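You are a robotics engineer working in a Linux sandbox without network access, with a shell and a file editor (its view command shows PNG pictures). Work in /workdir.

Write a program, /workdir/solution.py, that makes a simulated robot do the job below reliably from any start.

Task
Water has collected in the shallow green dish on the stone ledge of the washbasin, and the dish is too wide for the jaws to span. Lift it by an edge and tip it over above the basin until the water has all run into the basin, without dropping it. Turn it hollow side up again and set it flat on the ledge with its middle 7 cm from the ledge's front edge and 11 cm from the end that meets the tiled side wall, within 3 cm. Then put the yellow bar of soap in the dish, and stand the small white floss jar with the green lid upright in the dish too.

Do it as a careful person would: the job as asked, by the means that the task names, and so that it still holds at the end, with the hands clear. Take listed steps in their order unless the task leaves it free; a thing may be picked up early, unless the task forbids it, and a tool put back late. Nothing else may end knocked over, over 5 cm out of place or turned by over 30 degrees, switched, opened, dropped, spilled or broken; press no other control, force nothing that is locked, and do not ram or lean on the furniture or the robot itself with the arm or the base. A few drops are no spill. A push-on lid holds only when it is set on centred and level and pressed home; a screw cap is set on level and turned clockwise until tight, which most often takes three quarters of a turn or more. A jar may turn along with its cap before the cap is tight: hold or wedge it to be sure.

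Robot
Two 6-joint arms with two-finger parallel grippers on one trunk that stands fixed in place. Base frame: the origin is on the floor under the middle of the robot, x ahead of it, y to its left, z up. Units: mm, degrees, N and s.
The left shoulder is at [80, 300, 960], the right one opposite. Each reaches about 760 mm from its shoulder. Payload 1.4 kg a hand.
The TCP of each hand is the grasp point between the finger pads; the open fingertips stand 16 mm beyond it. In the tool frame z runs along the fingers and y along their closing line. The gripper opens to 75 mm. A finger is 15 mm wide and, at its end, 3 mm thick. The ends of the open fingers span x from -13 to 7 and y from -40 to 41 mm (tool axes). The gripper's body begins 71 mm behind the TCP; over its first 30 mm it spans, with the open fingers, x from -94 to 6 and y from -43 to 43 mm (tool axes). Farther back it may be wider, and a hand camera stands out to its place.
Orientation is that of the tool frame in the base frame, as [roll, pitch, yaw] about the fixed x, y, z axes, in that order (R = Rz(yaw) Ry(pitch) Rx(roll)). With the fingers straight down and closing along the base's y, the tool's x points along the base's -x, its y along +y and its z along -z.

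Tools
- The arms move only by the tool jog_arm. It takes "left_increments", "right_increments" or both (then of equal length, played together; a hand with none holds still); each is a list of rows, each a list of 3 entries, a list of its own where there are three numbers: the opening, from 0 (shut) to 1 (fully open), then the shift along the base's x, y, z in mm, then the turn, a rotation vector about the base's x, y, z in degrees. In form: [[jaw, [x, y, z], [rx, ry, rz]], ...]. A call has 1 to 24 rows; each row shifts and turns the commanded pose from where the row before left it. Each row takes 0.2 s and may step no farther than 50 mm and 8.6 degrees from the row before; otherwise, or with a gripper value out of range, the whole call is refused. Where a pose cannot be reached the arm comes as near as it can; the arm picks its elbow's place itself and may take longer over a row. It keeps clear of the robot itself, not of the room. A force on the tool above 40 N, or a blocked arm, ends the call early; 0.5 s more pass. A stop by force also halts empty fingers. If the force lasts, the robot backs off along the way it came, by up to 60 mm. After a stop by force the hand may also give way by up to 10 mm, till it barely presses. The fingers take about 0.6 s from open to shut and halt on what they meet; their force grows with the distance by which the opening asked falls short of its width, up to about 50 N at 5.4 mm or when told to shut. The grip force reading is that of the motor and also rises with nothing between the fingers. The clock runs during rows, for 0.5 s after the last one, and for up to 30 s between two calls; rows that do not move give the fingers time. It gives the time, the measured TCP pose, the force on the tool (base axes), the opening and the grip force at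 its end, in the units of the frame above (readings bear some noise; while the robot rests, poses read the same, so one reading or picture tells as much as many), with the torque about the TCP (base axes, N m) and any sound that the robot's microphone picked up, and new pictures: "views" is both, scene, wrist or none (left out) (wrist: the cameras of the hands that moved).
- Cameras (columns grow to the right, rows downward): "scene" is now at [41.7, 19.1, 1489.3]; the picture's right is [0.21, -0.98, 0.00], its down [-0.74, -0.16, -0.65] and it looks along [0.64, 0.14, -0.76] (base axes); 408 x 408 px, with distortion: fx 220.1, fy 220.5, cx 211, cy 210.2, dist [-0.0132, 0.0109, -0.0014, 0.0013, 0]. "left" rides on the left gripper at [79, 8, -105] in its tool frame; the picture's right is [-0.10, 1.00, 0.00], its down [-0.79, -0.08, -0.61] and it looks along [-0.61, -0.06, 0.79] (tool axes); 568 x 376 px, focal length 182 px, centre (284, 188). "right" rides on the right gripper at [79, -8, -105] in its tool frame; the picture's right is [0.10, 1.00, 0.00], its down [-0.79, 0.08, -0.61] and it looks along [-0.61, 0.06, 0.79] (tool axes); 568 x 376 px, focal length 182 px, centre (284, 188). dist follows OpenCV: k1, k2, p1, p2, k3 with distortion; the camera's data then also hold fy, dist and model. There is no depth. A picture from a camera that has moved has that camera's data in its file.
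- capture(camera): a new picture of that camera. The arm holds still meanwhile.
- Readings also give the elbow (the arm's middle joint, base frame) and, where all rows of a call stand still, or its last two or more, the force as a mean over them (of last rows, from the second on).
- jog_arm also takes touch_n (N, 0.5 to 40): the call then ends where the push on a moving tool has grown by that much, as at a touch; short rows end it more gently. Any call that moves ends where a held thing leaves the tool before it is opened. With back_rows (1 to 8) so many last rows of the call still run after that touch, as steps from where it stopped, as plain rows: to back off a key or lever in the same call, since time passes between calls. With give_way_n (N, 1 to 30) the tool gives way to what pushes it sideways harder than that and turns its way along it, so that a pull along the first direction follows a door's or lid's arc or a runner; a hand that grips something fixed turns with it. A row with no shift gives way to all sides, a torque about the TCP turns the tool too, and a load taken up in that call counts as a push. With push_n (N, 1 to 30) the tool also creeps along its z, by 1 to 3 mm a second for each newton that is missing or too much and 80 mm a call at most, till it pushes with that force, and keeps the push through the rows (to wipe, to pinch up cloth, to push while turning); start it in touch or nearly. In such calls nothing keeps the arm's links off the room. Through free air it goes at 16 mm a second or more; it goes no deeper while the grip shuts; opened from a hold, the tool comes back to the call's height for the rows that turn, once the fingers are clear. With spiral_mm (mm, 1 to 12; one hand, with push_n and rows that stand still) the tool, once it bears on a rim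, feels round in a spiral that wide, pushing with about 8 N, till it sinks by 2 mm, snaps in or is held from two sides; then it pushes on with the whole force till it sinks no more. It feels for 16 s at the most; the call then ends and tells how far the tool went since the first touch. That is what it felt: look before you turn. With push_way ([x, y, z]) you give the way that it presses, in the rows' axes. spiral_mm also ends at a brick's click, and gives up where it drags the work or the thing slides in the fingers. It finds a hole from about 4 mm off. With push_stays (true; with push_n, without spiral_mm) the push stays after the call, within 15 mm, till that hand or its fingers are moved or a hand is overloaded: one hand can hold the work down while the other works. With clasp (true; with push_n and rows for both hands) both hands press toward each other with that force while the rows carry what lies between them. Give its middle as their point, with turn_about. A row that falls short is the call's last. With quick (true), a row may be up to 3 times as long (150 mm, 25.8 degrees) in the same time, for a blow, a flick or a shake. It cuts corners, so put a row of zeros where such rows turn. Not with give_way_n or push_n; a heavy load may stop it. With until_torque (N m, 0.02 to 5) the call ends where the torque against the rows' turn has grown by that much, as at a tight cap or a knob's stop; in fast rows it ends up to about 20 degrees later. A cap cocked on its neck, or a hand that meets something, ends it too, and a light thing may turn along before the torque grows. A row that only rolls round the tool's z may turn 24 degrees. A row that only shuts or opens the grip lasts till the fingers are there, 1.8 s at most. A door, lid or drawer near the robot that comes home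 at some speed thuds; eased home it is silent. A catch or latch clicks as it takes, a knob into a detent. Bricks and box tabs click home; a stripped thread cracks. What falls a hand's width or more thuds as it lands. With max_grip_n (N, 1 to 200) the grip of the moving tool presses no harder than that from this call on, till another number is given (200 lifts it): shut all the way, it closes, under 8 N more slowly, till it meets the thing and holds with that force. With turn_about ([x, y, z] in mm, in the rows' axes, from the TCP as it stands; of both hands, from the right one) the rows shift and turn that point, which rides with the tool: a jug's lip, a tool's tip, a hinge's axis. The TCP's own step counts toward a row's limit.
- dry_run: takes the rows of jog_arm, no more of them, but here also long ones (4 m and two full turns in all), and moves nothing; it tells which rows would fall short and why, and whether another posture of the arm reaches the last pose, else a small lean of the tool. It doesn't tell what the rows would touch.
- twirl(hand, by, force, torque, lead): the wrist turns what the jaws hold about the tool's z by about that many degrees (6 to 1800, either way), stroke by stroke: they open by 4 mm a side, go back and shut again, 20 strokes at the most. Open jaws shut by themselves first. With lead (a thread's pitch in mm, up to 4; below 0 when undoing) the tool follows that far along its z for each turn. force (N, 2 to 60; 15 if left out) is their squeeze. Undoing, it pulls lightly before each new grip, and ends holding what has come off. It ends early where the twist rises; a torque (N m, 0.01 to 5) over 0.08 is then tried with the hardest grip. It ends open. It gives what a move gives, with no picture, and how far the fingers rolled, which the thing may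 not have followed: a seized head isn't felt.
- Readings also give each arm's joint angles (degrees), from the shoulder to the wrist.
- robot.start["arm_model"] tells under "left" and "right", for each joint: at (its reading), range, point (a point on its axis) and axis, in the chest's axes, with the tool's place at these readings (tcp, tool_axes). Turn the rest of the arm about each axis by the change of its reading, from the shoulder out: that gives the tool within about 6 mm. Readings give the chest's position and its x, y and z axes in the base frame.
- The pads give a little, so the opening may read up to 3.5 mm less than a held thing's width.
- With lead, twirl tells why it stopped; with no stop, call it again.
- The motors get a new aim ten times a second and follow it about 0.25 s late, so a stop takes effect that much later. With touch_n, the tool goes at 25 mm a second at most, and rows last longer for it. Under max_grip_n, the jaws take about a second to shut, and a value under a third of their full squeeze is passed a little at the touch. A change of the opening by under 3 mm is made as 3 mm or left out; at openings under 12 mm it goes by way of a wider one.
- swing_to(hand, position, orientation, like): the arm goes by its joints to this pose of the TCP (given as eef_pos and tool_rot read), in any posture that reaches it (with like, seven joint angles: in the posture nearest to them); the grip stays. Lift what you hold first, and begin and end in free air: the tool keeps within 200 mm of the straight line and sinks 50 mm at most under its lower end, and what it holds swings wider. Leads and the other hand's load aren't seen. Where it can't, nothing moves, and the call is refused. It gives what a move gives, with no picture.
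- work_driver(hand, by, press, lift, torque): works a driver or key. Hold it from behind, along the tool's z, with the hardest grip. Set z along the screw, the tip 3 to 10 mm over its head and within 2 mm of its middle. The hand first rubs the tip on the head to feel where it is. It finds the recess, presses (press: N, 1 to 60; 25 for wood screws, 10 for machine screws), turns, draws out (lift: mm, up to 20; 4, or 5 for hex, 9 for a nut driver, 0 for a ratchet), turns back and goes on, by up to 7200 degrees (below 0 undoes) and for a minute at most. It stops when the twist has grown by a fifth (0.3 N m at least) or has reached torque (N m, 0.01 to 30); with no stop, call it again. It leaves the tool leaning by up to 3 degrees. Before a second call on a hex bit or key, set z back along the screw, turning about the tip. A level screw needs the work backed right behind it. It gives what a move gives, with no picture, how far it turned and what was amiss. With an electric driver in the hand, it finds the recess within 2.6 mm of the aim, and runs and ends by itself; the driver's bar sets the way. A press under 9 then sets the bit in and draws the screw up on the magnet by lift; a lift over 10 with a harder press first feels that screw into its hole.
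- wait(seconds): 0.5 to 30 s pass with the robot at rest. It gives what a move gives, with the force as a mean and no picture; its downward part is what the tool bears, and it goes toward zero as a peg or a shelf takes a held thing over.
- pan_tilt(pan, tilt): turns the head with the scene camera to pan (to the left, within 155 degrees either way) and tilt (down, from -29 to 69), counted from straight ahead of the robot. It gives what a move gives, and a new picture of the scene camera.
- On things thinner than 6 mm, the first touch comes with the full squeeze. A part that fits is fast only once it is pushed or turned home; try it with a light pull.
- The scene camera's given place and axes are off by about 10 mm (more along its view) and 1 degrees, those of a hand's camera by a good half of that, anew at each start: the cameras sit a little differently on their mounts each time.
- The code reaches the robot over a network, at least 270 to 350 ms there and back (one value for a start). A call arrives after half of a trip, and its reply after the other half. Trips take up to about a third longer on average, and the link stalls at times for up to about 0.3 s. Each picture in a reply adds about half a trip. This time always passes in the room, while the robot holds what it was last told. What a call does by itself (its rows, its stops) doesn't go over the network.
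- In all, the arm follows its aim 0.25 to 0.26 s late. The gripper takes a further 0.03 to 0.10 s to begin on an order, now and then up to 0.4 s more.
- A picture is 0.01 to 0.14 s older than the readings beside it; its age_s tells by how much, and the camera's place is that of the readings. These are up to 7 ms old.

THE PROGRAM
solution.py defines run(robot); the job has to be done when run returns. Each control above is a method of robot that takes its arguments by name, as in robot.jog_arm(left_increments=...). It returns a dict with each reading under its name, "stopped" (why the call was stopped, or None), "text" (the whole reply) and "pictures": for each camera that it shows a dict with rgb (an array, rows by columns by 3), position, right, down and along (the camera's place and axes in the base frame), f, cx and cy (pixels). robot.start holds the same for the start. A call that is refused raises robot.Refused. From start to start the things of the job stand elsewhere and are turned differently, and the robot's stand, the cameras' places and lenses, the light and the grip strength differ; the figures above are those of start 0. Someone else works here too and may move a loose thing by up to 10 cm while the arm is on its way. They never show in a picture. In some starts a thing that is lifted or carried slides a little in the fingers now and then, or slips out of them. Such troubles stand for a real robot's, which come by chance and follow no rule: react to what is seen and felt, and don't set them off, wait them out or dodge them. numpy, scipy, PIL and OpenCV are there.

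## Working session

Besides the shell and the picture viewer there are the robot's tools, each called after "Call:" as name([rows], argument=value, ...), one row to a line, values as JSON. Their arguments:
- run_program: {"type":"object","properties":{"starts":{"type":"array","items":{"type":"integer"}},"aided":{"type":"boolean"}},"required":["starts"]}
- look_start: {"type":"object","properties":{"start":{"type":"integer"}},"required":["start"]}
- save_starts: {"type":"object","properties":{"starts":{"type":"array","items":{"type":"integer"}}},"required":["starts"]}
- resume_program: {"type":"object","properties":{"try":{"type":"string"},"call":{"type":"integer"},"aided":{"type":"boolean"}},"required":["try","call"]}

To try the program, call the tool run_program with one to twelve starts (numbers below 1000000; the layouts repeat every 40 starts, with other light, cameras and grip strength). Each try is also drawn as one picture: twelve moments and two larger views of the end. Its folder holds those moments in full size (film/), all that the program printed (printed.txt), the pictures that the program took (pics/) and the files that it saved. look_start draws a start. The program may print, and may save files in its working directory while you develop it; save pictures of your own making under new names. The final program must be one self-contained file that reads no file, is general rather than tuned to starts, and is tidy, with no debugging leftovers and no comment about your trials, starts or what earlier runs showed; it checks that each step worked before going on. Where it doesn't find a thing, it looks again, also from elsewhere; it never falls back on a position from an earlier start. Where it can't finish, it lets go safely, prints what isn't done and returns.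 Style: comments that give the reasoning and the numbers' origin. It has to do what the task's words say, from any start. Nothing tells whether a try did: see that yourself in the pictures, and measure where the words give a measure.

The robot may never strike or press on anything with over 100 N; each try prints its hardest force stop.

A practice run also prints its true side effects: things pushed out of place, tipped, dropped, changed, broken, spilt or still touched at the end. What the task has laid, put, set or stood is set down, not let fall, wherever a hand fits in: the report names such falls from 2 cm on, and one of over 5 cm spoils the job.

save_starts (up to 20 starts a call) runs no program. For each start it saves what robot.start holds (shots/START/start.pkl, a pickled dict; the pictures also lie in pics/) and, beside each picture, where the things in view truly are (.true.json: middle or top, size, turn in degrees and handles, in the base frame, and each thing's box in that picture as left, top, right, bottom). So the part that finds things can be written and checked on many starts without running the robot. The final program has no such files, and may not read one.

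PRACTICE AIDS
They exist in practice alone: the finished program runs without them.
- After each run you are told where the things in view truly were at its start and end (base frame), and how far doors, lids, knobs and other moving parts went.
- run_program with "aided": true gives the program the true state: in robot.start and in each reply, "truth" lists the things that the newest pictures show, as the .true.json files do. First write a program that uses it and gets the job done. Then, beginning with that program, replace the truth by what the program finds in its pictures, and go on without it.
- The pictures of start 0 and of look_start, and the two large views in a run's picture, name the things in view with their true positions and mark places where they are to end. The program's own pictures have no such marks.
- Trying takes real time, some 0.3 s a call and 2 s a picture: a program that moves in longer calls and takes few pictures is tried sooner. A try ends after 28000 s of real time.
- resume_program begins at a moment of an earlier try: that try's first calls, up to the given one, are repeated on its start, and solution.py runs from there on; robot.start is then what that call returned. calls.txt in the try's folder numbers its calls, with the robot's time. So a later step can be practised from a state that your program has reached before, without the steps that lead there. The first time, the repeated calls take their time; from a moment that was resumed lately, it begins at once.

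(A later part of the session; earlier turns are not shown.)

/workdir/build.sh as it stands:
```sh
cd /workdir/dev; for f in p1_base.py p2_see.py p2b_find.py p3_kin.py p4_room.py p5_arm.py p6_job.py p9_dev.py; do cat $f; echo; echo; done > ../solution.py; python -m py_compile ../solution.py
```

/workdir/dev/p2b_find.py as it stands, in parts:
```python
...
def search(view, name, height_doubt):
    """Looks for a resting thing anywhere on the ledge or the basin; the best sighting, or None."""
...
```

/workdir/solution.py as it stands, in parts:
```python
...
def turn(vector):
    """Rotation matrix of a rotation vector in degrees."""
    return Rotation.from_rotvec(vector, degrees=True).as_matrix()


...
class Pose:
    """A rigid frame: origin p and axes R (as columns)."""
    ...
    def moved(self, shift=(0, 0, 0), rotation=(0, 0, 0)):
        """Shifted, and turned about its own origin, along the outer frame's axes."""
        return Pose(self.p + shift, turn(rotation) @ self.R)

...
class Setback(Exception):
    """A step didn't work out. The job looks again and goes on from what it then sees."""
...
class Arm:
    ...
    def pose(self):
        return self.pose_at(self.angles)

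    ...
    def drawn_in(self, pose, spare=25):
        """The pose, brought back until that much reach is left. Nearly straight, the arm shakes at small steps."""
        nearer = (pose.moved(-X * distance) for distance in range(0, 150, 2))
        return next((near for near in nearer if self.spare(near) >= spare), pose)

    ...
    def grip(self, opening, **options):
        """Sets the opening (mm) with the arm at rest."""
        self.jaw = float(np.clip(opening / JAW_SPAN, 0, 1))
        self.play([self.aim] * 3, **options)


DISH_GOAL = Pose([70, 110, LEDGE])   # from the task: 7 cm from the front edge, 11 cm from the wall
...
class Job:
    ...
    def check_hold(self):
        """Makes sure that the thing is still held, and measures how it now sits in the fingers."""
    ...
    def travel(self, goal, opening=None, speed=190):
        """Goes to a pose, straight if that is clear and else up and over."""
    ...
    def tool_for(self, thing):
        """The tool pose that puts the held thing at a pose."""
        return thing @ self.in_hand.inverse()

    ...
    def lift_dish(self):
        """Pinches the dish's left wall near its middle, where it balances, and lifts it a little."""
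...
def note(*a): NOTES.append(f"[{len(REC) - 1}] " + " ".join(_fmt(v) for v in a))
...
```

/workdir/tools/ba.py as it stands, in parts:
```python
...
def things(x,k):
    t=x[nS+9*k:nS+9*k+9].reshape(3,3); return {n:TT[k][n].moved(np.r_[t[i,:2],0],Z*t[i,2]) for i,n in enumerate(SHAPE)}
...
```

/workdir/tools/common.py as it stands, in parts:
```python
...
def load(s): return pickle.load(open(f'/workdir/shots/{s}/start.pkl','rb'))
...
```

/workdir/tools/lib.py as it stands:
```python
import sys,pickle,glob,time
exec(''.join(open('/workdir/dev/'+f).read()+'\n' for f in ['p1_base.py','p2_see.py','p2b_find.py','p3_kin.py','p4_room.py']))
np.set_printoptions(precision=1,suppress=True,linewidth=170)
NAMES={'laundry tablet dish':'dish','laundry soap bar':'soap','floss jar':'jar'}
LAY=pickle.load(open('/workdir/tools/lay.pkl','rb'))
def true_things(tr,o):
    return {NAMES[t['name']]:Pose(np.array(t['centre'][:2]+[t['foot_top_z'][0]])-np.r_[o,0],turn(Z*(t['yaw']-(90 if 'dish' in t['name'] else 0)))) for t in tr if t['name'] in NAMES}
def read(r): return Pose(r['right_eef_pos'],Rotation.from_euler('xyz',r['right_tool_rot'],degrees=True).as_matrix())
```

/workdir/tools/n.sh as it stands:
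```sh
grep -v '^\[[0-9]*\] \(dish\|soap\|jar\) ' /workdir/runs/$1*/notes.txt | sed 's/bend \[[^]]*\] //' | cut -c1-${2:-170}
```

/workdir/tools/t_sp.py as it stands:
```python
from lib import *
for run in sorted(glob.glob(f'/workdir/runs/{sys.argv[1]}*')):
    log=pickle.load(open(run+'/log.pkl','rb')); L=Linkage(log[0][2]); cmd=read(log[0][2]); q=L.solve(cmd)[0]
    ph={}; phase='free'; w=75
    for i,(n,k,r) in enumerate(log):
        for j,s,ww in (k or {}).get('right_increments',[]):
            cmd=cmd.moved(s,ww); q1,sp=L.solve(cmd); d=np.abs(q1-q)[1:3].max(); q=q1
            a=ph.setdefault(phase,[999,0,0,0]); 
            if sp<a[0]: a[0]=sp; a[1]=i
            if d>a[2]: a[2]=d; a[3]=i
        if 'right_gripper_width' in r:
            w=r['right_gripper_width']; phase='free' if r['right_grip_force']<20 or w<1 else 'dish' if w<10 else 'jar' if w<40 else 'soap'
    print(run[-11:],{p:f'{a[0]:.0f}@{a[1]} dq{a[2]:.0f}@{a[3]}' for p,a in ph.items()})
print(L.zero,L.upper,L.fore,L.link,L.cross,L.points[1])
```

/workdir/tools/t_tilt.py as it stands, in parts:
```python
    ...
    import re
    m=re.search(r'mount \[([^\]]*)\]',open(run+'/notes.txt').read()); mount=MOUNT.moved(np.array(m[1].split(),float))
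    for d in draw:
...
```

View /workdir/runs/017_start65/film.png

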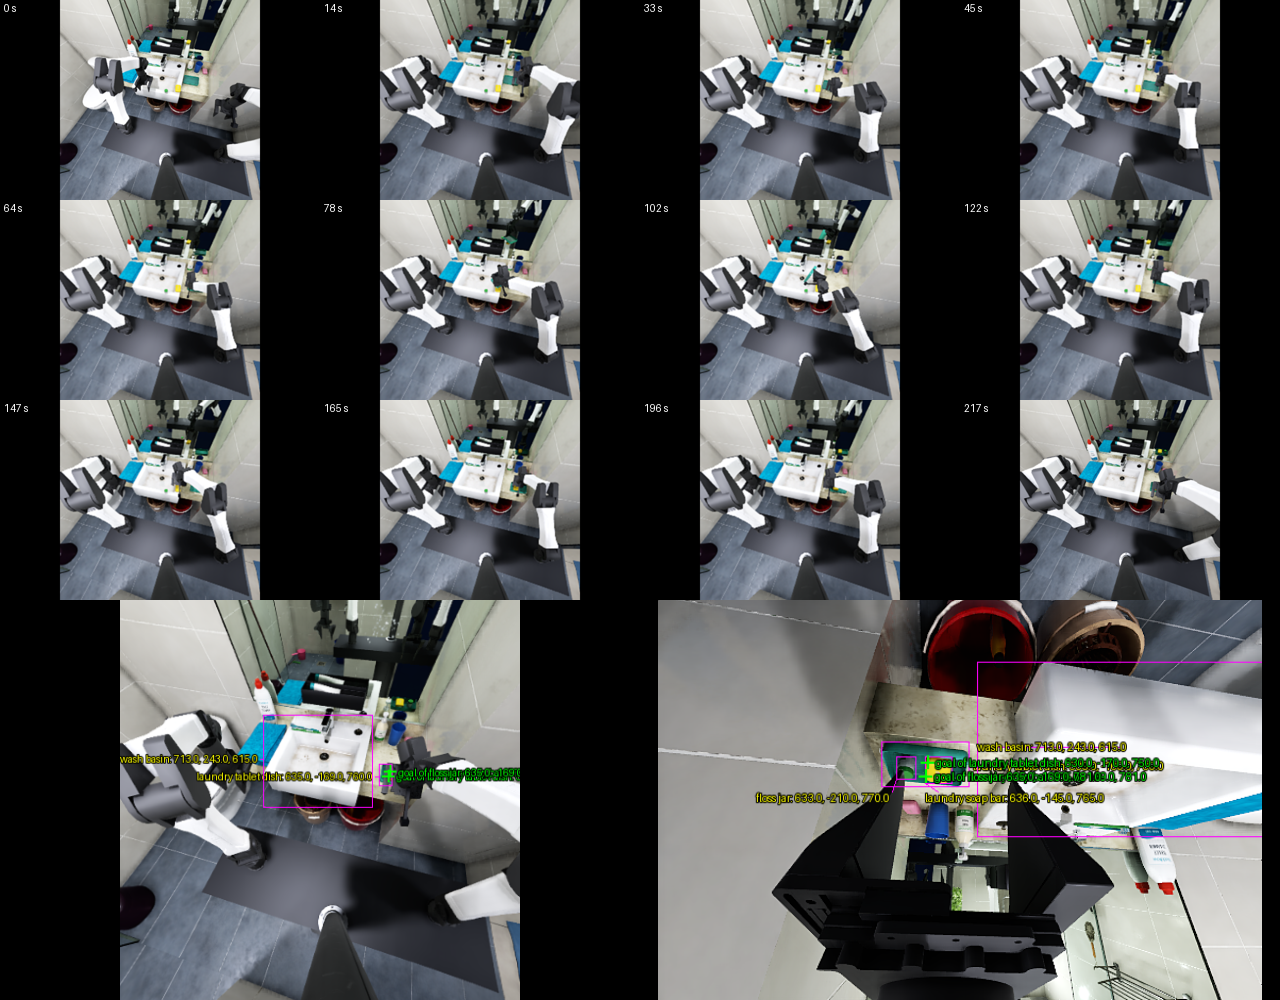

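Call:
run_program(starts=[1017,2058,3100,4142,5183,6224,7266,8307,9349,10390,11431,12472])

```text
start 1017: the program ran to its end; ended at 195 s after 96 calls; force stops 0; side effects: none; picture: runs/018_start1017/film.png
truly, at the start (base frame, mm): laundry tablet dish middle [640.0, -155.0, 760.0], turned 90.0 degrees; wash basin middle [713.0, 193.0, 615.0], turned 0.0 degrees; vanity ledge top [750.0, -190.0, 748.0], turned 0.0 degrees; laundry soap bar middle [646.0, -22.0, 813.0], turned -13.0 degrees; floss jar middle [518.0, -29.0, 818.0], turned 34.0 degrees; teal hand towel middle [698.0, 553.0, 766.0], its own corners [[543.0, 465.0, 747.0], [558.0, 465.0, 762.0], [561.0, 439.0, 754.0], [543.0, 471.0, 781.0]], 28% lying open; toothbrush middle [802.0, 315.0, 809.0], turned 92.0 degrees; toothbrush middle [822.0, 335.0, 809.0], turned 86.0 degrees; basin tap lever middle [826.0, 193.0, 898.0], turned to -0.0 degrees (shut 0.0, open 28.0)
truly, at the end (base frame, mm): laundry tablet dish middle [633.0, -223.0, 760.0], turned 90.0 degrees; wash basin middle [713.0, 193.0, 615.0], turned 0.0 degrees; vanity ledge top [750.0, -190.0, 748.0], turned 0.0 degrees; laundry soap bar middle [634.0, -201.0, 765.0], turned -4.0 degrees; floss jar middle [635.0, -264.0, 770.0], turned 19.0 degrees
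truly, parts that move: basin tap lever turns from 0 (shut) to 28 (open) degrees: -0 at the start, -0 to -0 on the way, -0 at the end; hand wash pump slides from 0 (shut) to 13 (open) mm: -0 at the start, -0 to -0 on the way, -0 at the end
Done.

start 2058: the program ran to its end; ended at 170 s after 85 calls; force stops 0; side effects: none; picture: runs/018_start2058/film.png
truly, at the start (base frame, mm): laundry tablet dish middle [636.0, -79.0, 760.0], turned 90.0 degrees; wash basin middle [713.0, 293.0, 615.0], turned 0.0 degrees; vanity ledge top [750.0, -90.0, 748.0], turned 0.0 degrees; laundry soap bar middle [630.0, 75.0, 813.0], turned 0.0 degrees; floss jar middle [555.0, 71.0, 818.0], turned 36.0 degrees; basin tap lever middle [826.0, 293.0, 898.0], turned to -0.0 degrees (shut 0.0, open 28.0); toothbrush middle [802.0, 415.0, 809.0], turned 92.0 degrees
truly, at the end (base frame, mm): laundry tablet dish middle [635.0, -118.0, 760.0], turned 90.0 degrees; wash basin middle [713.0, 293.0, 615.0], turned 0.0 degrees; vanity ledge top [750.0, -90.0, 748.0], turned 0.0 degrees; laundry soap bar middle [634.0, -92.0, 765.0], turned -3.0 degrees; floss jar middle [619.0, -154.0, 770.0], turned 21.0 degrees
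truly, parts that move: basin tap lever turns from 0 (shut) to 28 (open) degrees: -0 at the start, -0 to -0 on the way, -0 at the end; hand wash pump slides from 0 (shut) to 13 (open) mm: -0 at the start, -0 to -0 on the way, -0 at the end
Done.

start 3100: the program ran to its end; ended at 169 s after 84 calls; force stops 0; side effects: none; picture: runs/018_start3100/film.png
truly, at the start (base frame, mm): laundry tablet dish middle [667.0, -194.0, 760.0], turned 90.0 degrees; wash basin middle [713.0, 243.0, 615.0], turned 0.0 degrees; vanity ledge top [750.0, -140.0, 748.0], turned 0.0 degrees; laundry soap bar middle [630.0, 25.0, 813.0], turned 0.0 degrees; floss jar middle [486.0, 44.0, 818.0], turned 19.0 degrees; toothbrush middle [802.0, 365.0, 809.0], turned 92.0 degrees; basin tap lever middle [826.0, 243.0, 898.0], turned to -0.0 degrees (shut 0.0, open 28.0); toothbrush middle [822.0, 385.0, 809.0], turned 86.0 degrees; teal hand towel middle [698.0, 603.0, 766.0], its own corners [[543.0, 515.0, 747.0], [558.0, 515.0, 762.0], [561.0, 489.0, 754.0], [543.0, 521.0, 781.0]], 28% lying open
truly, at the end (base frame, mm): laundry tablet dish middle [635.0, -170.0, 760.0], turned 90.0 degrees; wash basin middle [713.0, 243.0, 615.0], turned 0.0 degrees; vanity ledge top [750.0, -140.0, 748.0], turned 0.0 degrees; laundry soap bar middle [637.0, -149.0, 765.0], turned -5.0 degrees; floss jar middle [636.0, -211.0, 770.0], turned 4.0 degrees
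truly, parts that move: basin tap lever turns from 0 (shut) to 28 (open) degrees: -0 at the start, -0 to -0 on the way, -0 at the end; hand wash pump slides from 0 (shut) to 13 (open) mm: -0 at the start, -0 to -0 on the way, -0 at the end
Done.

start 4142: the program ran to its end; ended at 174 s after 86 calls; force stops 0; side effects: none; picture: runs/018_start4142/film.png
truly, at the start (base frame, mm): laundry tablet dish middle [649.0, -237.0, 760.0], turned 90.0 degrees; wash basin middle [713.0, 193.0, 615.0], turned 0.0 degrees; vanity ledge top [750.0, -190.0, 748.0], turned 0.0 degrees; laundry soap bar middle [627.0, -18.0, 813.0], turned -174.0 degrees; floss jar middle [481.0, 49.0, 818.0], turned -161.0 degrees; teal hand towel middle [698.0, 553.0, 766.0], its own corners [[543.0, 465.0, 747.0], [558.0, 465.0, 762.0], [561.0, 439.0, 754.0], [543.0, 471.0, 781.0]], 28% lying open; toothbrush middle [802.0, 315.0, 809.0], turned 92.0 degrees; toothbrush middle [822.0, 335.0, 809.0], turned 86.0 degrees; basin tap lever middle [826.0, 193.0, 898.0], turned to -0.0 degrees (shut 0.0, open 28.0)
truly, at the end (base frame, mm): laundry tablet dish middle [637.0, -225.0, 760.0], turned 89.0 degrees; wash basin middle [713.0, 193.0, 615.0], turned 0.0 degrees; vanity ledge top [750.0, -190.0, 748.0], turned 0.0 degrees; laundry soap bar middle [639.0, -204.0, 765.0], turned 179.0 degrees; floss jar middle [641.0, -263.0, 770.0], turned -176.0 degrees
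truly, parts that move: basin tap lever turns from 0 (shut) to 28 (open) degrees: -0 at the start, -0 to -0 on the way, -0 at the end; hand wash pump slides from 0 (shut) to 13 (open) mm: -0 at the start, -0 to -0 on the way, -0 at the end
Done.

start 5183: the program ran to its end; ended at 172 s after 84 calls; force stops 0; side effects: none; picture: runs/018_start5183/film.png
truly, at the start (base frame, mm): laundry tablet dish middle [705.0, -160.0, 760.0], turned 90.0 degrees; wash basin middle [763.0, 243.0, 615.0], turned 0.0 degrees; vanity ledge top [800.0, -140.0, 748.0], turned 0.0 degrees; laundry soap bar middle [680.0, 25.0, 813.0], turned 0.0 degrees; floss jar middle [601.0, 16.0, 818.0], turned 3.0 degrees
truly, at the end (base frame, mm): laundry tablet dish middle [686.0, -170.0, 760.0], turned 89.0 degrees; wash basin middle [763.0, 243.0, 615.0], turned 0.0 degrees; vanity ledge top [800.0, -140.0, 748.0], turned 0.0 degrees; laundry soap bar middle [683.0, -146.0, 765.0], turned -11.0 degrees; floss jar middle [666.0, -211.0, 770.0], turned -21.0 degrees
truly, parts that move: hand wash pump slides from 0 (shut) to 13 (open) mm: -0 at the start, -0 to -0 on the way, -0 at the end; basin tap lever turns from 0 (shut) to 28 (open) degrees: -0 at the start, -0 to -0 on the way, -0 at the end
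Done.

start 6224: the program ran to its end; ended at 164 s after 84 calls; force stops 0; side effects: none; picture: runs/018_start6224/film.png
truly, at the start (base frame, mm): laundry tablet dish middle [666.0, -195.0, 760.0], turned 90.0 degrees; wash basin middle [713.0, 243.0, 615.0], turned 0.0 degrees; vanity ledge top [750.0, -140.0, 748.0], turned 0.0 degrees; laundry soap bar middle [664.0, 25.0, 813.0], turned 5.0 degrees; floss jar middle [546.0, 23.0, 818.0], turned -55.0 degrees; toothbrush middle [802.0, 365.0, 809.0], turned 92.0 degrees; basin tap lever middle [826.0, 243.0, 898.0], turned to -0.0 degrees (shut 0.0, open 28.0); teal hand towel middle [698.0, 603.0, 766.0], its own corners [[543.0, 515.0, 747.0], [558.0, 515.0, 762.0], [561.0, 489.0, 754.0], [543.0, 521.0, 781.0]], 28% lying open; toothbrush middle [822.0, 385.0, 809.0], turned 86.0 degrees
truly, at the end (base frame, mm): laundry tablet dish middle [634.0, -171.0, 760.0], turned 90.0 degrees; wash basin middle [713.0, 243.0, 615.0], turned 0.0 degrees; vanity ledge top [750.0, -140.0, 748.0], turned 0.0 degrees; laundry soap bar middle [637.0, -145.0, 765.0], turned -6.0 degrees; floss jar middle [616.0, -208.0, 770.0], turned -71.0 degrees
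truly, parts that move: basin tap lever turns from 0 (shut) to 28 (open) degrees: -0 at the start, -0 to -0 on the way, -0 at the end; hand wash pump slides from 0 (shut) to 13 (open) mm: -0 at the start, -0 to -0 on the way, -0 at the end
Done.

start 7266: the program ran to its end; ended at 208 s after 105 calls; force stops 0; side effects: none; picture: runs/018_start7266/film.png
truly, at the start (base frame, mm): laundry tablet dish middle [684.0, -90.0, 760.0], turned 90.0 degrees; wash basin middle [713.0, 243.0, 615.0], turned 0.0 degrees; vanity ledge top [750.0, -140.0, 748.0], turned 0.0 degrees; laundry soap bar middle [630.0, 25.0, 813.0], turned 0.0 degrees; floss jar middle [479.0, 50.0, 818.0], turned 37.0 degrees; toothbrush middle [802.0, 365.0, 809.0], turned 92.0 degrees; basin tap lever middle [826.0, 243.0, 898.0], turned to -0.0 degrees (shut 0.0, open 28.0); teal hand towel middle [698.0, 603.0, 766.0], its own corners [[543.0, 515.0, 747.0], [558.0, 515.0, 762.0], [561.0, 489.0, 754.0], [543.0, 521.0, 781.0]], 28% lying open; toothbrush middle [822.0, 385.0, 809.0], turned 86.0 degrees
truly, at the end (base frame, mm): laundry tablet dish middle [638.0, -172.0, 760.0], turned 90.0 degrees; wash basin middle [713.0, 243.0, 615.0], turned 0.0 degrees; vanity ledge top [750.0, -140.0, 748.0], turned 0.0 degrees; laundry soap bar middle [638.0, -150.0, 765.0], turned -3.0 degrees; floss jar middle [639.0, -213.0, 770.0], turned 23.0 degrees
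truly, parts that move: basin tap lever turns from 0 (shut) to 28 (open) degrees: -0 at the start, -0 to -0 on the way, -0 at the end; hand wash pump slides from 0 (shut) to 13 (open) mm: -0 at the start, -0 to -0 on the way, -0 at the end
Done.

start 8307: the program ran to its end; ended at 193 s after 96 calls; force stops 0; side effects: none; picture: runs/018_start8307/film.png
truly, at the start (base frame, mm): laundry tablet dish middle [694.0, -124.0, 760.0], turned 90.0 degrees; wash basin middle [713.0, 243.0, 615.0], turned 0.0 degrees; vanity ledge top [750.0, -140.0, 748.0], turned 0.0 degrees; laundry soap bar middle [630.0, 25.0, 813.0], turned 0.0 degrees; floss jar middle [512.0, 35.0, 818.0], turned 134.0 degrees; toothbrush middle [802.0, 365.0, 809.0], turned 92.0 degrees; basin tap lever middle [826.0, 243.0, 898.0], turned to -0.0 degrees (shut 0.0, open 28.0); toothbrush middle [822.0, 385.0, 809.0], turned 86.0 degrees; teal hand towel middle [698.0, 603.0, 766.0], its own corners [[543.0, 515.0, 747.0], [558.0, 515.0, 762.0], [561.0, 489.0, 754.0], [543.0, 521.0, 781.0]], 28% lying open
truly, at the end (base frame, mm): laundry tablet dish middle [633.0, -171.0, 760.0], turned 90.0 degrees; wash basin middle [713.0, 243.0, 615.0], turned 0.0 degrees; vanity ledge top [750.0, -140.0, 748.0], turned 0.0 degrees; laundry soap bar middle [636.0, -150.0, 765.0], turned -4.0 degrees; floss jar middle [635.0, -213.0, 770.0], turned 111.0 degrees
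truly, parts that move: basin tap lever turns from 0 (shut) to 28 (open) degrees: -0 at the start, -0 to -0 on the way, -0 at the end; hand wash pump slides from 0 (shut) to 13 (open) mm: -0 at the start, -0 to -0 on the way, -0 at the end
Done.

start 9349: the program ran to its end; ended at 216 s after 108 calls; force stops 0; side effects: none; picture: runs/018_start9349/film.png
truly, at the start (base frame, mm): laundry tablet dish middle [713.0, -139.0, 760.0], turned 90.0 degrees; wash basin middle [763.0, 193.0, 615.0], turned 0.0 degrees; vanity ledge top [800.0, -190.0, 748.0], turned 0.0 degrees; laundry soap bar middle [680.0, -25.0, 813.0], turned 0.0 degrees; floss jar middle [547.0, -21.0, 818.0], turned -14.0 degrees; teal hand towel middle [748.0, 553.0, 766.0], its own corners [[593.0, 465.0, 747.0], [608.0, 465.0, 762.0], [611.0, 439.0, 754.0], [593.0, 471.0, 781.0]], 28% lying open
truly, at the end (base frame, mm): laundry tablet dish middle [687.0, -221.0, 760.0], turned 90.0 degrees; wash basin middle [763.0, 193.0, 615.0], turned 0.0 degrees; vanity ledge top [800.0, -190.0, 748.0], turned 0.0 degrees; laundry soap bar middle [690.0, -198.0, 765.0], turned -4.0 degrees; floss jar middle [687.0, -264.0, 770.0], turned -37.0 degrees
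truly, parts that move: hand wash pump slides from 0 (shut) to 13 (open) mm: -0 at the start, -0 to -0 on the way, -0 at the end; basin tap lever turns from 0 (shut) to 28 (open) degrees: -0 at the start, -0 to -0 on the way, -0 at the end
Done.

start 10390: the program ran to its end; ended at 171 s after 84 calls; force stops 0; side effects: none; picture: runs/018_start10390/film.png
truly, at the start (base frame, mm): laundry tablet dish middle [708.0, -180.0, 760.0], turned 90.0 degrees; wash basin middle [713.0, 243.0, 615.0], turned 0.0 degrees; vanity ledge top [750.0, -140.0, 748.0], turned 0.0 degrees; laundry soap bar middle [568.0, 29.0, 813.0], turned 10.0 degrees; floss jar middle [481.0, 45.0, 818.0], turned 74.0 degrees; toothbrush middle [802.0, 365.0, 809.0], turned 92.0 degrees; basin tap lever middle [826.0, 243.0, 898.0], turned to -0.0 degrees (shut 0.0, open 28.0); toothbrush middle [822.0, 385.0, 809.0], turned 86.0 degrees; teal hand towel middle [698.0, 603.0, 766.0], its own corners [[543.0, 515.0, 747.0], [558.0, 515.0, 762.0], [561.0, 489.0, 754.0], [543.0, 521.0, 781.0]], 28% lying open
truly, at the end (base frame, mm): laundry tablet dish middle [638.0, -171.0, 760.0], turned 89.0 degrees; wash basin middle [713.0, 243.0, 615.0], turned 0.0 degrees; vanity ledge top [750.0, -140.0, 748.0], turned 0.0 degrees; laundry soap bar middle [638.0, -148.0, 765.0], turned -1.0 degrees; floss jar middle [635.0, -212.0, 770.0], turned 49.0 degrees
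truly, parts that move: basin tap lever turns from 0 (shut) to 28 (open) degrees: -0 at the start, -0 to -0 on the way, -0 at the end; hand wash pump slides from 0 (shut) to 13 (open) mm: -0 at the start, -0 to -0 on the way, -0 at the end
Done.

start 11431: the program ran to its end; ended at 174 s after 85 calls; force stops 0; side effects: none; picture: runs/018_start11431/film.png
truly, at the start (base frame, mm): laundry tablet dish middle [680.0, -120.0, 760.0], turned 90.0 degrees; wash basin middle [763.0, 243.0, 615.0], turned 0.0 degrees; vanity ledge top [800.0, -140.0, 748.0], turned 0.0 degrees; laundry soap bar middle [680.0, 25.0, 813.0], turned 0.0 degrees; floss jar middle [527.0, 37.0, 818.0], turned 129.0 degrees
truly, at the end (base frame, mm): laundry tablet dish middle [686.0, -171.0, 760.0], turned 90.0 degrees; wash basin middle [763.0, 243.0, 615.0], turned 0.0 degrees; vanity ledge top [800.0, -140.0, 748.0], turned 0.0 degrees; laundry soap bar middle [690.0, -144.0, 765.0], turned -4.0 degrees; floss jar middle [667.0, -209.0, 770.0], turned 106.0 degrees
truly, parts that move: hand wash pump slides from 0 (shut) to 13 (open) mm: -0 at the start, -0 to -0 on the way, -0 at the end; basin tap lever turns from 0 (shut) to 28 (open) degrees: -0 at the start, -0 to -0 on the way, -0 at the end
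Done.

start 12472: the program ran to its end; ended at 194 s after 96 calls; force stops 0; side effects: none; picture: runs/018_start12472/film.png
truly, at the start (base frame, mm): laundry tablet dish middle [723.0, -119.0, 760.0], turned 90.0 degrees; wash basin middle [713.0, 243.0, 615.0], turned 0.0 degrees; vanity ledge top [750.0, -140.0, 748.0], turned 0.0 degrees; laundry soap bar middle [652.0, 34.0, 813.0], turned 3.0 degrees; floss jar middle [493.0, 15.0, 818.0], turned 97.0 degrees; toothbrush middle [802.0, 365.0, 809.0], turned 92.0 degrees; basin tap lever middle [826.0, 243.0, 898.0], turned to -0.0 degrees (shut 0.0, open 28.0); toothbrush middle [822.0, 385.0, 809.0], turned 86.0 degrees; teal hand towel middle [698.0, 603.0, 766.0], its own corners [[543.0, 515.0, 747.0], [558.0, 515.0, 762.0], [561.0, 489.0, 754.0], [543.0, 521.0, 781.0]], 28% lying open
truly, at the end (base frame, mm): laundry tablet dish middle [630.0, -173.0, 760.0], turned 90.0 degrees; wash basin middle [713.0, 243.0, 615.0], turned 0.0 degrees; vanity ledge top [750.0, -140.0, 748.0], turned 0.0 degrees; laundry soap bar middle [630.0, -155.0, 765.0], turned -2.0 degrees; floss jar middle [612.0, -214.0, 770.0], turned 83.0 degrees
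truly, parts that move: basin tap lever turns from 0 (shut) to 28 (open) degrees: -0 at the start, -0 to -0 on the way, -0 at the end; hand wash pump slides from 0 (shut) to 13 (open) mm: -0 at the start, -0 to -0 on the way, -0 at the end
Done.
```

```bash
cd /workdir/tools; cat > t_mv.py <<'E'
from lib import *
import re
for run in sorted(glob.glob(f'/workdir/runs/{sys.argv[1]}*')):
    s=int(run.split('start')[1]); lay=LAY[s%40]; txt=open(run+'/notes.txt').read().split('\n')
    out={}; holds=[]; odd=[]; sup={}
    for l in txt:
        if not l.startswith('['): 
            if l: odd.append(l)
            continue
        i=int(l[1:l.index(']')])
        if ' look ' in l:
            for n,p,y in re.findall(r'(dish|soap|jar): \(\[([^\]]*)\] (\S+)',l.split('{')[1]):
                out.setdefault(n,[]).append((i,np.array(p.split(),float)))
        if ' hold ' in l:
            m=re.search(r'hold (\w+) \[([^\]]*)\] \[([^\]]*)\] (\S+)',l)
            if not m: holds.append(f'{i}:nofit'); continue
            p=np.array(m[2].split(),float); r=np.array(m[3].split(),float)
            if np.linalg.norm(p)>4.5 or np.linalg.norm(r)>3: holds.append(f"{i}:{m[1]}{p}{r}{m[4]}")
        m=re.search(r'\] (off|down|went) \[([^\]]*)\]',l)
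        if m and np.linalg.norm(np.array(m[2].split(),float))>{'off':5,'down':6,'went':8}[m[1]]: odd.append(f'{i}:{m[1]}[{m[2]}]')
        m=re.search(r'\] travel (\S+) (\S+) (\S+)',l)
        if m and float(m[3])<6: odd.append(f'{i}:travel{m[3]}')
        m=re.search(r'\] spot .* (\S+)$',l)
        if m and float(m[1])<1.5: odd.append(f'{i}:spot{m[1]}')
        m=re.search(r'\] wet \((\S+) (\S+)\)',l)
        if m and not float(m[1])/float(m[2])>1: odd.append(l)
        if 'SETBACK' in l or 'STOPPED' in l: odd.append(l)
    P=lambda n:(lay[n].p if hasattr(lay[n],'p') else np.array(lay[n]))[:2]
    jumps=[f'{n}@{b[0]}{(b[1]-a[1]).round()}' for n,v in out.items() for a,b in zip(v,v[1:]) if np.linalg.norm(b[1]-a[1])>12 and (abs(b[1][2]-a[1][2])<30) and (n!='dish' or (np.linalg.norm(b[1][:2]-[73,110])>12 and not any(f'[{k}] drag' in l for l in txt for k in range(a[0],b[0]))))]
    first=[f'{n}0{d}' for n,v in out.items() for d in [(v[min(2,len(v)-1)][1][:2]-P(n)).round()] if np.linalg.norm(d)>12]
    print(s,*first,*jumps,*holds,*odd)
E
python -c "
from lib import *
print(LAY[0])"; python t_mv.py '01[78]' | cut -c1-260
```

```text
{'o': array([ 560., -280.]), 'dish': (array([113., 129.]), 90.0), 'soap': (array([ 70., 305.]), 0.0), 'jar': (array([-70., 306.]), -160.0)}Traceback (most recent call last):
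  File "/workdir/tools/t_mv.py", line 30, in <module>
    first=[f'{n}0{d}' for n,v in out.items() for d in [(v[min(2,len(v)-1)][1][:2]-P(n)).round()] if np.linalg.norm(d)>12]
                                                                                  ~^^^
  File "/workdir/tools/t_mv.py", line 28, in <lambda>
    P=lambda n:(lay[n].p if hasattr(lay[n],'p') else np.array(lay[n]))[:2]
                                                     ~~~~~~~~^^^^^^^^
ValueError: setting an array element with a sequence. The requested array has an inhomogeneous shape after 1 dimensions. The detected shape was (2,) + inhomogeneous part.
```

```bash
cd /workdir/tools; sed -i "s/P=lambda n:.*/P=lambda n:lay[n][0]/" t_mv.py; python t_mv.py '01[78]' | cut -c1-260; python t_sp.py '01[78]' | tr -d "'" | cut -c1-130 | head -20
```

```text
51 63:soap[4.6 0.2 0.1][-0.7 -0.  -0. ]0.81 66:soap[4.8 0.4 0.2][-0.3  0.  -0. ]0.80 28:travel3.80 52:went[1.1 2.1 9.9] 62:went[-1.2 -1.1 -8. ] 63:spot0.99 66:spot1.04
59 61:spot1.39
61 soap@75[15.  9. -7.] soap@84[-12.  -5.   6.]
65
68
73 52:soap[ 5.  -0.1  0.8][ 0.1  0.  -0. ]0.93
77 soap@86[17. 13. -8.] soap@95[-12. -12.   5.]
78 62:soap[ 6.  -0.2  0.2][ 0.  0. -0.]0.56 62:spot-0.11 65:spot0.23
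1017 28:dish[-6.4 -0.9 -0.3][ 0.2 -0.1 -0.2]0.86 93:travel5.81
10390
11431 9:travel-1.22 17:travel-9.00
12472 20:travel0.00 28:travel-0.47
2058 17:dish[-9.  -1.  -0.3][ 0.1 -0.1 -0.1]0.85 52:soap[4.6 0.4 0.5][-0.1  0.   0. ]0.41 55:soap[ 7.4 -0.1  0.3][-0.4 -0.   0. ]0.93 9:travel0.67 17:travel4.43
3100
4142
5183 56:soap[6.5 0.1 0.6][ 0.3 -0.   0. ]0.87
6224
7266 38:dish[ 5.4 -0.4 -0.1][ 0.1  0.  -0.2]0.85
8307 20:travel-2.59 28:travel-4.14
9349 dish@7[ 8. -6. -7.]
017_start51 {free: 15@93 dq7@4, dish: 20@27 dq5@44, soap: 36@62 dq5@64, jar: 13@89 dq4@86}
017_start59 {free: 21@56 dq7@4, dish: 23@15 dq6@32, soap: 22@60 dq5@62, jar: 25@83 dq4@85}
017_start61 {free: 8@47 dq7@4, dish: 28@23 dq5@33, soap: 13@51 dq5@53, jar: 32@71 dq4@73}
017_start65 {free: 25@69 dq7@4, dish: 35@44 dq5@54, soap: 25@78 dq2@75, jar: 33@93 dq4@95}
017_start68 {free: 22@78 dq8@4, dish: 25@16 dq5@33, soap: 28@61 dq5@63, jar: 25@82 dq2@84}
017_start73 {free: 10@48 dq7@4, dish: 51@18 dq4@33, soap: 14@51 dq5@53, jar: 63@74 dq3@74}
017_start77 {free: 15@58 dq7@4, dish: 37@34 dq5@44, soap: 19@62 dq5@64, jar: 57@85 dq4@85}
017_start78 {free: 15@55 dq7@4, dish: 23@26 dq5@43, soap: 20@61 dq5@63, jar: 36@83 dq3@85}
8_start1017 {free: 25@58 dq8@4, dish: 62@34 dq4@44, soap: 27@66 dq5@66, jar: 53@86 dq3@86}
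_start10390 {free: 25@10 dq7@4, dish: 26@16 dq5@33, soap: 34@52 dq2@54, jar: 52@77 dq3@74}
_start11431 {free: 19@12 dq7@4, dish: 20@16 dq5@33, soap: 33@51 dq5@53, jar: 21@77 dq4@74}
_start12472 {free: 21@59 dq7@4, dish: 27@27 dq5@44, soap: 26@64 dq5@66, jar: 70@86 dq2@89}
8_start2058 {free: 24@43 dq8@4, dish: 28@23 dq5@33, soap: 29@53 dq5@53, jar: 30@71 dq3@73}
8_start3100 {free: 23@47 dq8@4, dish: 39@23 dq5@33, soap: 24@51 dq5@53, jar: 64@77 dq2@77}
8_start4142 {free: 18@49 dq8@4, dish: 62@23 dq4@33, soap: 23@53 dq5@55, jar: 58@79 dq2@79}
8_start5183 {free: 15@48 dq7@4, dish: 23@16 dq5@33, soap: 19@52 dq5@54, jar: 23@72 dq3@74}
8_start6224 {free: 22@47 dq7@4, dish: 29@23 dq5@33, soap: 24@51 dq5@53, jar: 37@72 dq3@74}
8_start7266 {free: 22@69 dq7@4, dish: 45@44 dq5@54, soap: 23@73 dq5@75, jar: 69@98 dq2@98}
8_start8307 {free: 25@56 dq7@4, dish: 42@34 dq5@44, soap: 28@62 dq5@64, jar: 64@89 dq2@89}
8_start9349 {free: 20@70 dq7@4, dish: 43@44 dq4@55, soap: 24@75 dq4@77, jar: 32@101 dq4@98}
```

```bash
cd /workdir/tools; cat > t_sl.py <<'E'
from lib import *
import re
for run in sorted(glob.glob(f'/workdir/runs/{sys.argv[1]}*')):
    H={}
    for l in open(run+'/notes.txt'):
        m=re.search(r'hold (\w+) \[([^\]]*)\] \[([^\]]*)\] (\S+) (\S+)',l)
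        if m: H.setdefault(m[1],[]).append(np.array(m[2].split()+m[3].split()+[m[5]],float))
    s=''
    for n,v in H.items():
        v=np.array(v)
        for k in range(len(v)-1):
            if np.linalg.norm(v[k,:3])>5 or np.linalg.norm(v[k,3:6])>4: v[k+1:,:6]+=v[k,:6]
        d=np.abs(np.diff(v,axis=0)).max(0) if len(v)>1 else np.zeros(7)
        s+=f' {n} {d[:3].max():.1f}mm {d[3:6].max():.1f}deg w{d[6]:.1f}'
    print(run.split('start')[1],s)
E
python t_sl.py '01[6-8]'; sh n.sh 018_start2058 | sed -n 11,22p
```

```text
46  dish 0.7mm 0.3deg w0.1 soap 0.5mm 0.6deg w0.0 jar 0.0mm 0.0deg w0.0
49  dish 0.7mm 0.4deg w0.2 soap 0.5mm 1.1deg w0.0 jar 0.0mm 0.0deg w0.0
51 
61  dish 0.5mm 0.4deg w0.2 soap 0.2mm 0.2deg w0.0
51  dish 4.3mm 0.4deg w0.2 soap 0.2mm 0.4deg w0.0 jar 0.1mm 0.0deg w0.0
59  dish 0.7mm 0.3deg w0.3 soap 2.2mm 0.4deg w0.0 jar 0.0mm 0.0deg w0.0
61  dish 0.7mm 0.4deg w0.2 soap 0.2mm 0.2deg w0.0 jar 0.0mm 0.0deg w0.0
65  dish 0.8mm 0.4deg w0.0 soap 1.1mm 0.1deg w0.0 jar 0.1mm 0.0deg w0.0
68  dish 0.7mm 0.3deg w0.2 soap 0.9mm 0.4deg w0.0 jar 0.0mm 0.0deg w0.0
73  dish 0.9mm 0.3deg w0.4 soap 0.5mm 0.2deg w0.0 jar 0.1mm 0.0deg w0.0
77  dish 0.7mm 0.2deg w0.3 soap 0.6mm 0.2deg w0.0 jar 0.0mm 0.0deg w0.0
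78  dish 0.6mm 0.3deg w0.0 soap 0.3mm 0.0deg w0.0 jar 0.0mm 0.0deg w0.0
1017  dish 60.6mm 2.8deg w0.2 soap 1.3mm 0.5deg w0.2 jar 0.1mm 0.0deg w0.0
10390  dish 0.7mm 0.4deg w0.2 soap 0.4mm 0.3deg w0.0 jar 0.0mm 0.0deg w0.0
11431  dish 1.2mm 0.4deg w0.1 soap 0.5mm 0.5deg w0.0 jar 0.0mm 0.0deg w0.0
12472  dish 1.2mm 0.2deg w0.4 soap 0.1mm 0.2deg w0.0 jar 0.0mm 0.0deg w0.0
2058  dish 81.0mm 1.5deg w0.3 soap 2.8mm 0.3deg w0.0 jar 0.1mm 0.0deg w0.0
3100  dish 1.4mm 0.2deg w0.0 soap 0.2mm 0.2deg w0.0 jar 0.0mm 0.0deg w0.0
4142  dish 0.6mm 0.4deg w0.3 soap 0.4mm 0.6deg w0.0 jar 0.0mm 0.0deg w0.0
5183  dish 1.0mm 0.6deg w0.3 soap 4.4mm 0.6deg w0.0 jar 0.1mm 0.0deg w0.0
6224  dish 0.4mm 0.2deg w0.3 soap 0.4mm 0.1deg w0.0 jar 0.1mm 0.0deg w0.0
7266  dish 9.6mm 0.4deg w0.4 soap 0.2mm 0.2deg w0.0 jar 0.1mm 0.0deg w0.0
8307  dish 0.6mm 0.2deg w0.3 soap 0.2mm 0.0deg w0.0 jar 0.1mm 0.0deg w0.0
9349  dish 0.7mm 0.2deg w0.0 soap 0.1mm 0.2deg w0.0 jar 0.0mm 0.0deg w0.0
[9] room [-1. -4.  0.] 0.55
[9] look [-28.7 151.8 905.3] {dish: ([ 76.1 150.9 747.7] 0.07 0.99), soap: ([ 68.4 303.8 800.6] -0.07 0.89), jar: ([ -5.1 300.8 799.5] 0.04 0.95)}
[9] STEP pouring the water out
[9] choose dish (14.08 [-4.  78.5 21.1] 49.00 -0.00 30.66)
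[9] travel None -0.33 0.67
[10] went [ 0.4 -0.   0. ] [ 0.1 -0.1  0. ]
[11] look [ 72.2 228.6 809.6] {dish: ([ 75.4 151.5 747.8] 0.26 0.95), soap: ([ 68.3 305.7 800.2] -0.89 0.67)}
[13] off [-0.7 -0.2  0.7] [-0.  -0.   0.1]
[14] look [ 70.1 229.7 769.1] {dish: ([ 76.2 149.8 748.4] -2.14 0.84)}
[15] grip 2.40
[16] went [-0.2 -0.4 -4. ] [-0.3  0.4  0.1]
[17] hold dish [-9.  -1.  -0.3] [ 0.1 -0.1 -0.1] 0.85 2.40
```

```bash
cd /workdir/runs; for r in 018_start1017 018_start2058 018_start7266 017_start51; do echo $r; grep 'hold dish' $r/notes.txt; done; cd ../tools; python mont.py 018_start2058 right 3 0.9 11 14 17 19 22 29
```

```text
018_start1017
[28] hold dish [-6.4 -0.9 -0.3] [ 0.2 -0.1 -0.2] 0.86 2.40
[30] hold dish [-1.4 -0.2  0.1] [ 0.1 -0.  -0.2] 0.91 2.40
[33] hold dish [-0.7  0.1 -0.2] [ 0.1 -0.  -0.1] 0.91 2.40
[40] hold dish [-1.6 -0.1  0.3] [-0.3  0.2 -0.2] 0.90 2.20
[43] hold dish [-0.9  0.1 -0. ] [ 0.  -0.1 -0.1] 0.92 2.20
[46] hold dish [-0.8  0.   0.1] [-0.  0.  0.] 0.94 2.20
018_start2058
[17] hold dish [-9.  -1.  -0.3] [ 0.1 -0.1 -0.1] 0.85 2.40
[19] hold dish [-1.3 -0.3 -0. ] [ 0.2 -0.1 -0.2] 0.78 2.40
[22] hold dish [-1.3 -0.1 -0.2] [ 0.1 -0.1  0.2] 0.88 2.40
[29] hold dish [-0.4 -0.3  0.2] [-0.3  0.   0.1] 0.84 2.10
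[32] hold dish [-1.3 -0.1 -0. ] [ 0.  -0.1  0.1] 0.89 2.10
[35] hold dish [-0.8 -0.   0. ] [ 0.  -0.1  0.3] 0.89 2.10
018_start7266
[38] hold dish [ 5.4 -0.4 -0.1] [ 0.1  0.  -0.2] 0.85 2.60
[40] hold dish [-0.7 -0.3  0. ] [ 0.1 -0.1 -0.2] 0.85 2.60
[43] hold dish [-0.7 -0.2 -0. ] [ 0. -0. -0.] 0.87 2.60
[50] hold dish [-0.5 -0.6  0.4] [-0.1 -0.1  0. ] 0.86 2.20
[53] hold dish [-0.8 -0.1  0.1] [-0.1 -0.  -0.1] 0.85 2.20
[56] hold dish [-0.7 -0.3  0. ] [-0.1  0.1  0. ] 0.89 2.20
017_start51
[28] hold dish [ 0.3 -0.8  0. ] [0.2 0.  0.1] 0.88 2.30
[30] hold dish [-4.  -1.1 -0.5] [ 0.4 -0.3 -0. ] 0.81 2.30
[33] hold dish [-3.2 -0.7 -0.6] [ 0.4 -0.3  0.4] 0.91 2.30
[40] hold dish [-3.7 -1.2 -0.2] [ 0.  -0.2  0.1] 0.87 2.10
[43] hold dish [-3.3 -0.8 -0.5] [ 0.3 -0.3  0.3] 0.90 2.10
[46] hold dish [-3.1 -0.9 -0.4] [ 0.3 -0.2  0.2] 0.85 2.10
```

View /workdir/view/a.png

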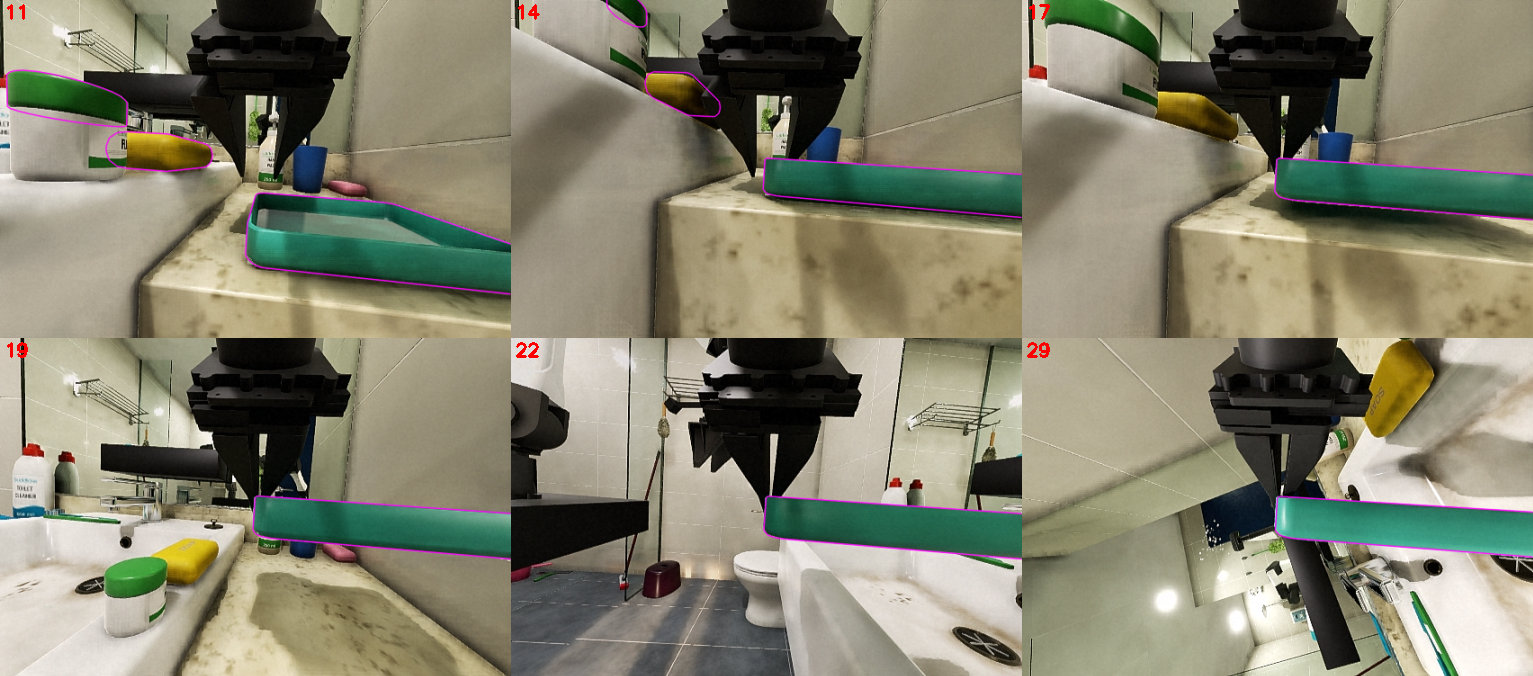

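```bash
cd /workdir; cat > dev/p8_fault.py <<'E'
FAULT = [None]
def _drop(job):
    a = job.arm; note("FAULT drop", a.pose.p); a.grip(min(75, a.width + 16)); a.grip(0); FAULT[0] = None
_check, _find, _set_down, _init = Job.check_hold, Job.find, Job.set_down, Job.__init__
def init(self, robot):
    d = [t for t in robot.start["truth"] if "dish" in t["name"]][0]["centre"]
    FAULT[0] = PLAN[min(PLAN, key=lambda k: abs(k[0] - d[0]) + abs(k[1] - d[1]))]; print("fault", FAULT[0]); self.n = collections.Counter(); _init(self, robot)
def check(self):
    f = FAULT[0]; self.n[self.held] += 1
    if f and f[0] == "drop" and f[1] == self.held and f[2] == self.n[self.held]: _drop(self)
    if f and f[0] == "lay" and f[1] == self.held:
        _check(self); goal = Pose(f[2], turn(Z * f[3])); FAULT[0] = None; name = self.held; was = self.taken_from
        self.travel(self.arm.drawn_in(self.tool_for(goal.moved(Z * 45)), 10)); _set_down(self, goal); self.things[name] = was
        raise Setback("laid elsewhere")
    _check(self)
def find(self, *names):
    _find(self, *names); f = FAULT[0]
    if f and f[0] == "shift" and names[0] == f[1]:
        self.things[f[1]] = self.things[f[1]].moved(f[2]); FAULT[0] = None; note("FAULT shift")
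def set_down(self, goal):
    f = FAULT[0]; name = self.held
    _set_down(self, goal)
    if f and f[0] == "redish" and name == f[1]:
        FAULT[0] = None; self.find("dish", "soap"); self.lift_dish(); self.check_hold(); g = DISH_GOAL.moved(f[2], Z * f[3])
        self.travel(self.tool_for(g.moved(Z * 35)), speed=100); _set_down(self, g); note("FAULT dish moved")
Job.check_hold, Job.find, Job.set_down, Job.__init__ = check, find, set_down, init
E
cat > tools/fb.py <<'E'
import sys,pickle
LAY=pickle.load(open('/workdir/tools/lay.pkl','rb'))
plan=eval(sys.argv[1]); P={tuple(float(v) for v in LAY[s%40]['dish'][0]+LAY[s%40]['o']):f for s,f in plan.items()}
src=open('/workdir/solution.py').read()
open('/workdir/solution.py','w').write(src+f'\nPLAN={P!r}\n'+open('/workdir/dev/p8_fault.py').read())
E
sh build.sh; python tools/fb.py '{20:("drop","soap",1),24:("drop","soap",2),22:("drop","jar",1),30:("drop","jar",2),18:("drop","dish",1),33:("drop","dish",6),0:("shift","soap",[60,0,0]),3:("lay","soap",[175,200,748],20)}'; tail -25 solution.py | head -3
```

```text
def _drop(job):
    a = job.arm; note("FAULT drop", a.pose.p); a.grip(min(75, a.width + 16)); a.grip(0); FAULT[0] = None
_check, _find, _set_down, _init = Job.check_hold, Job.find, Job.set_down, Job.__init__
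```

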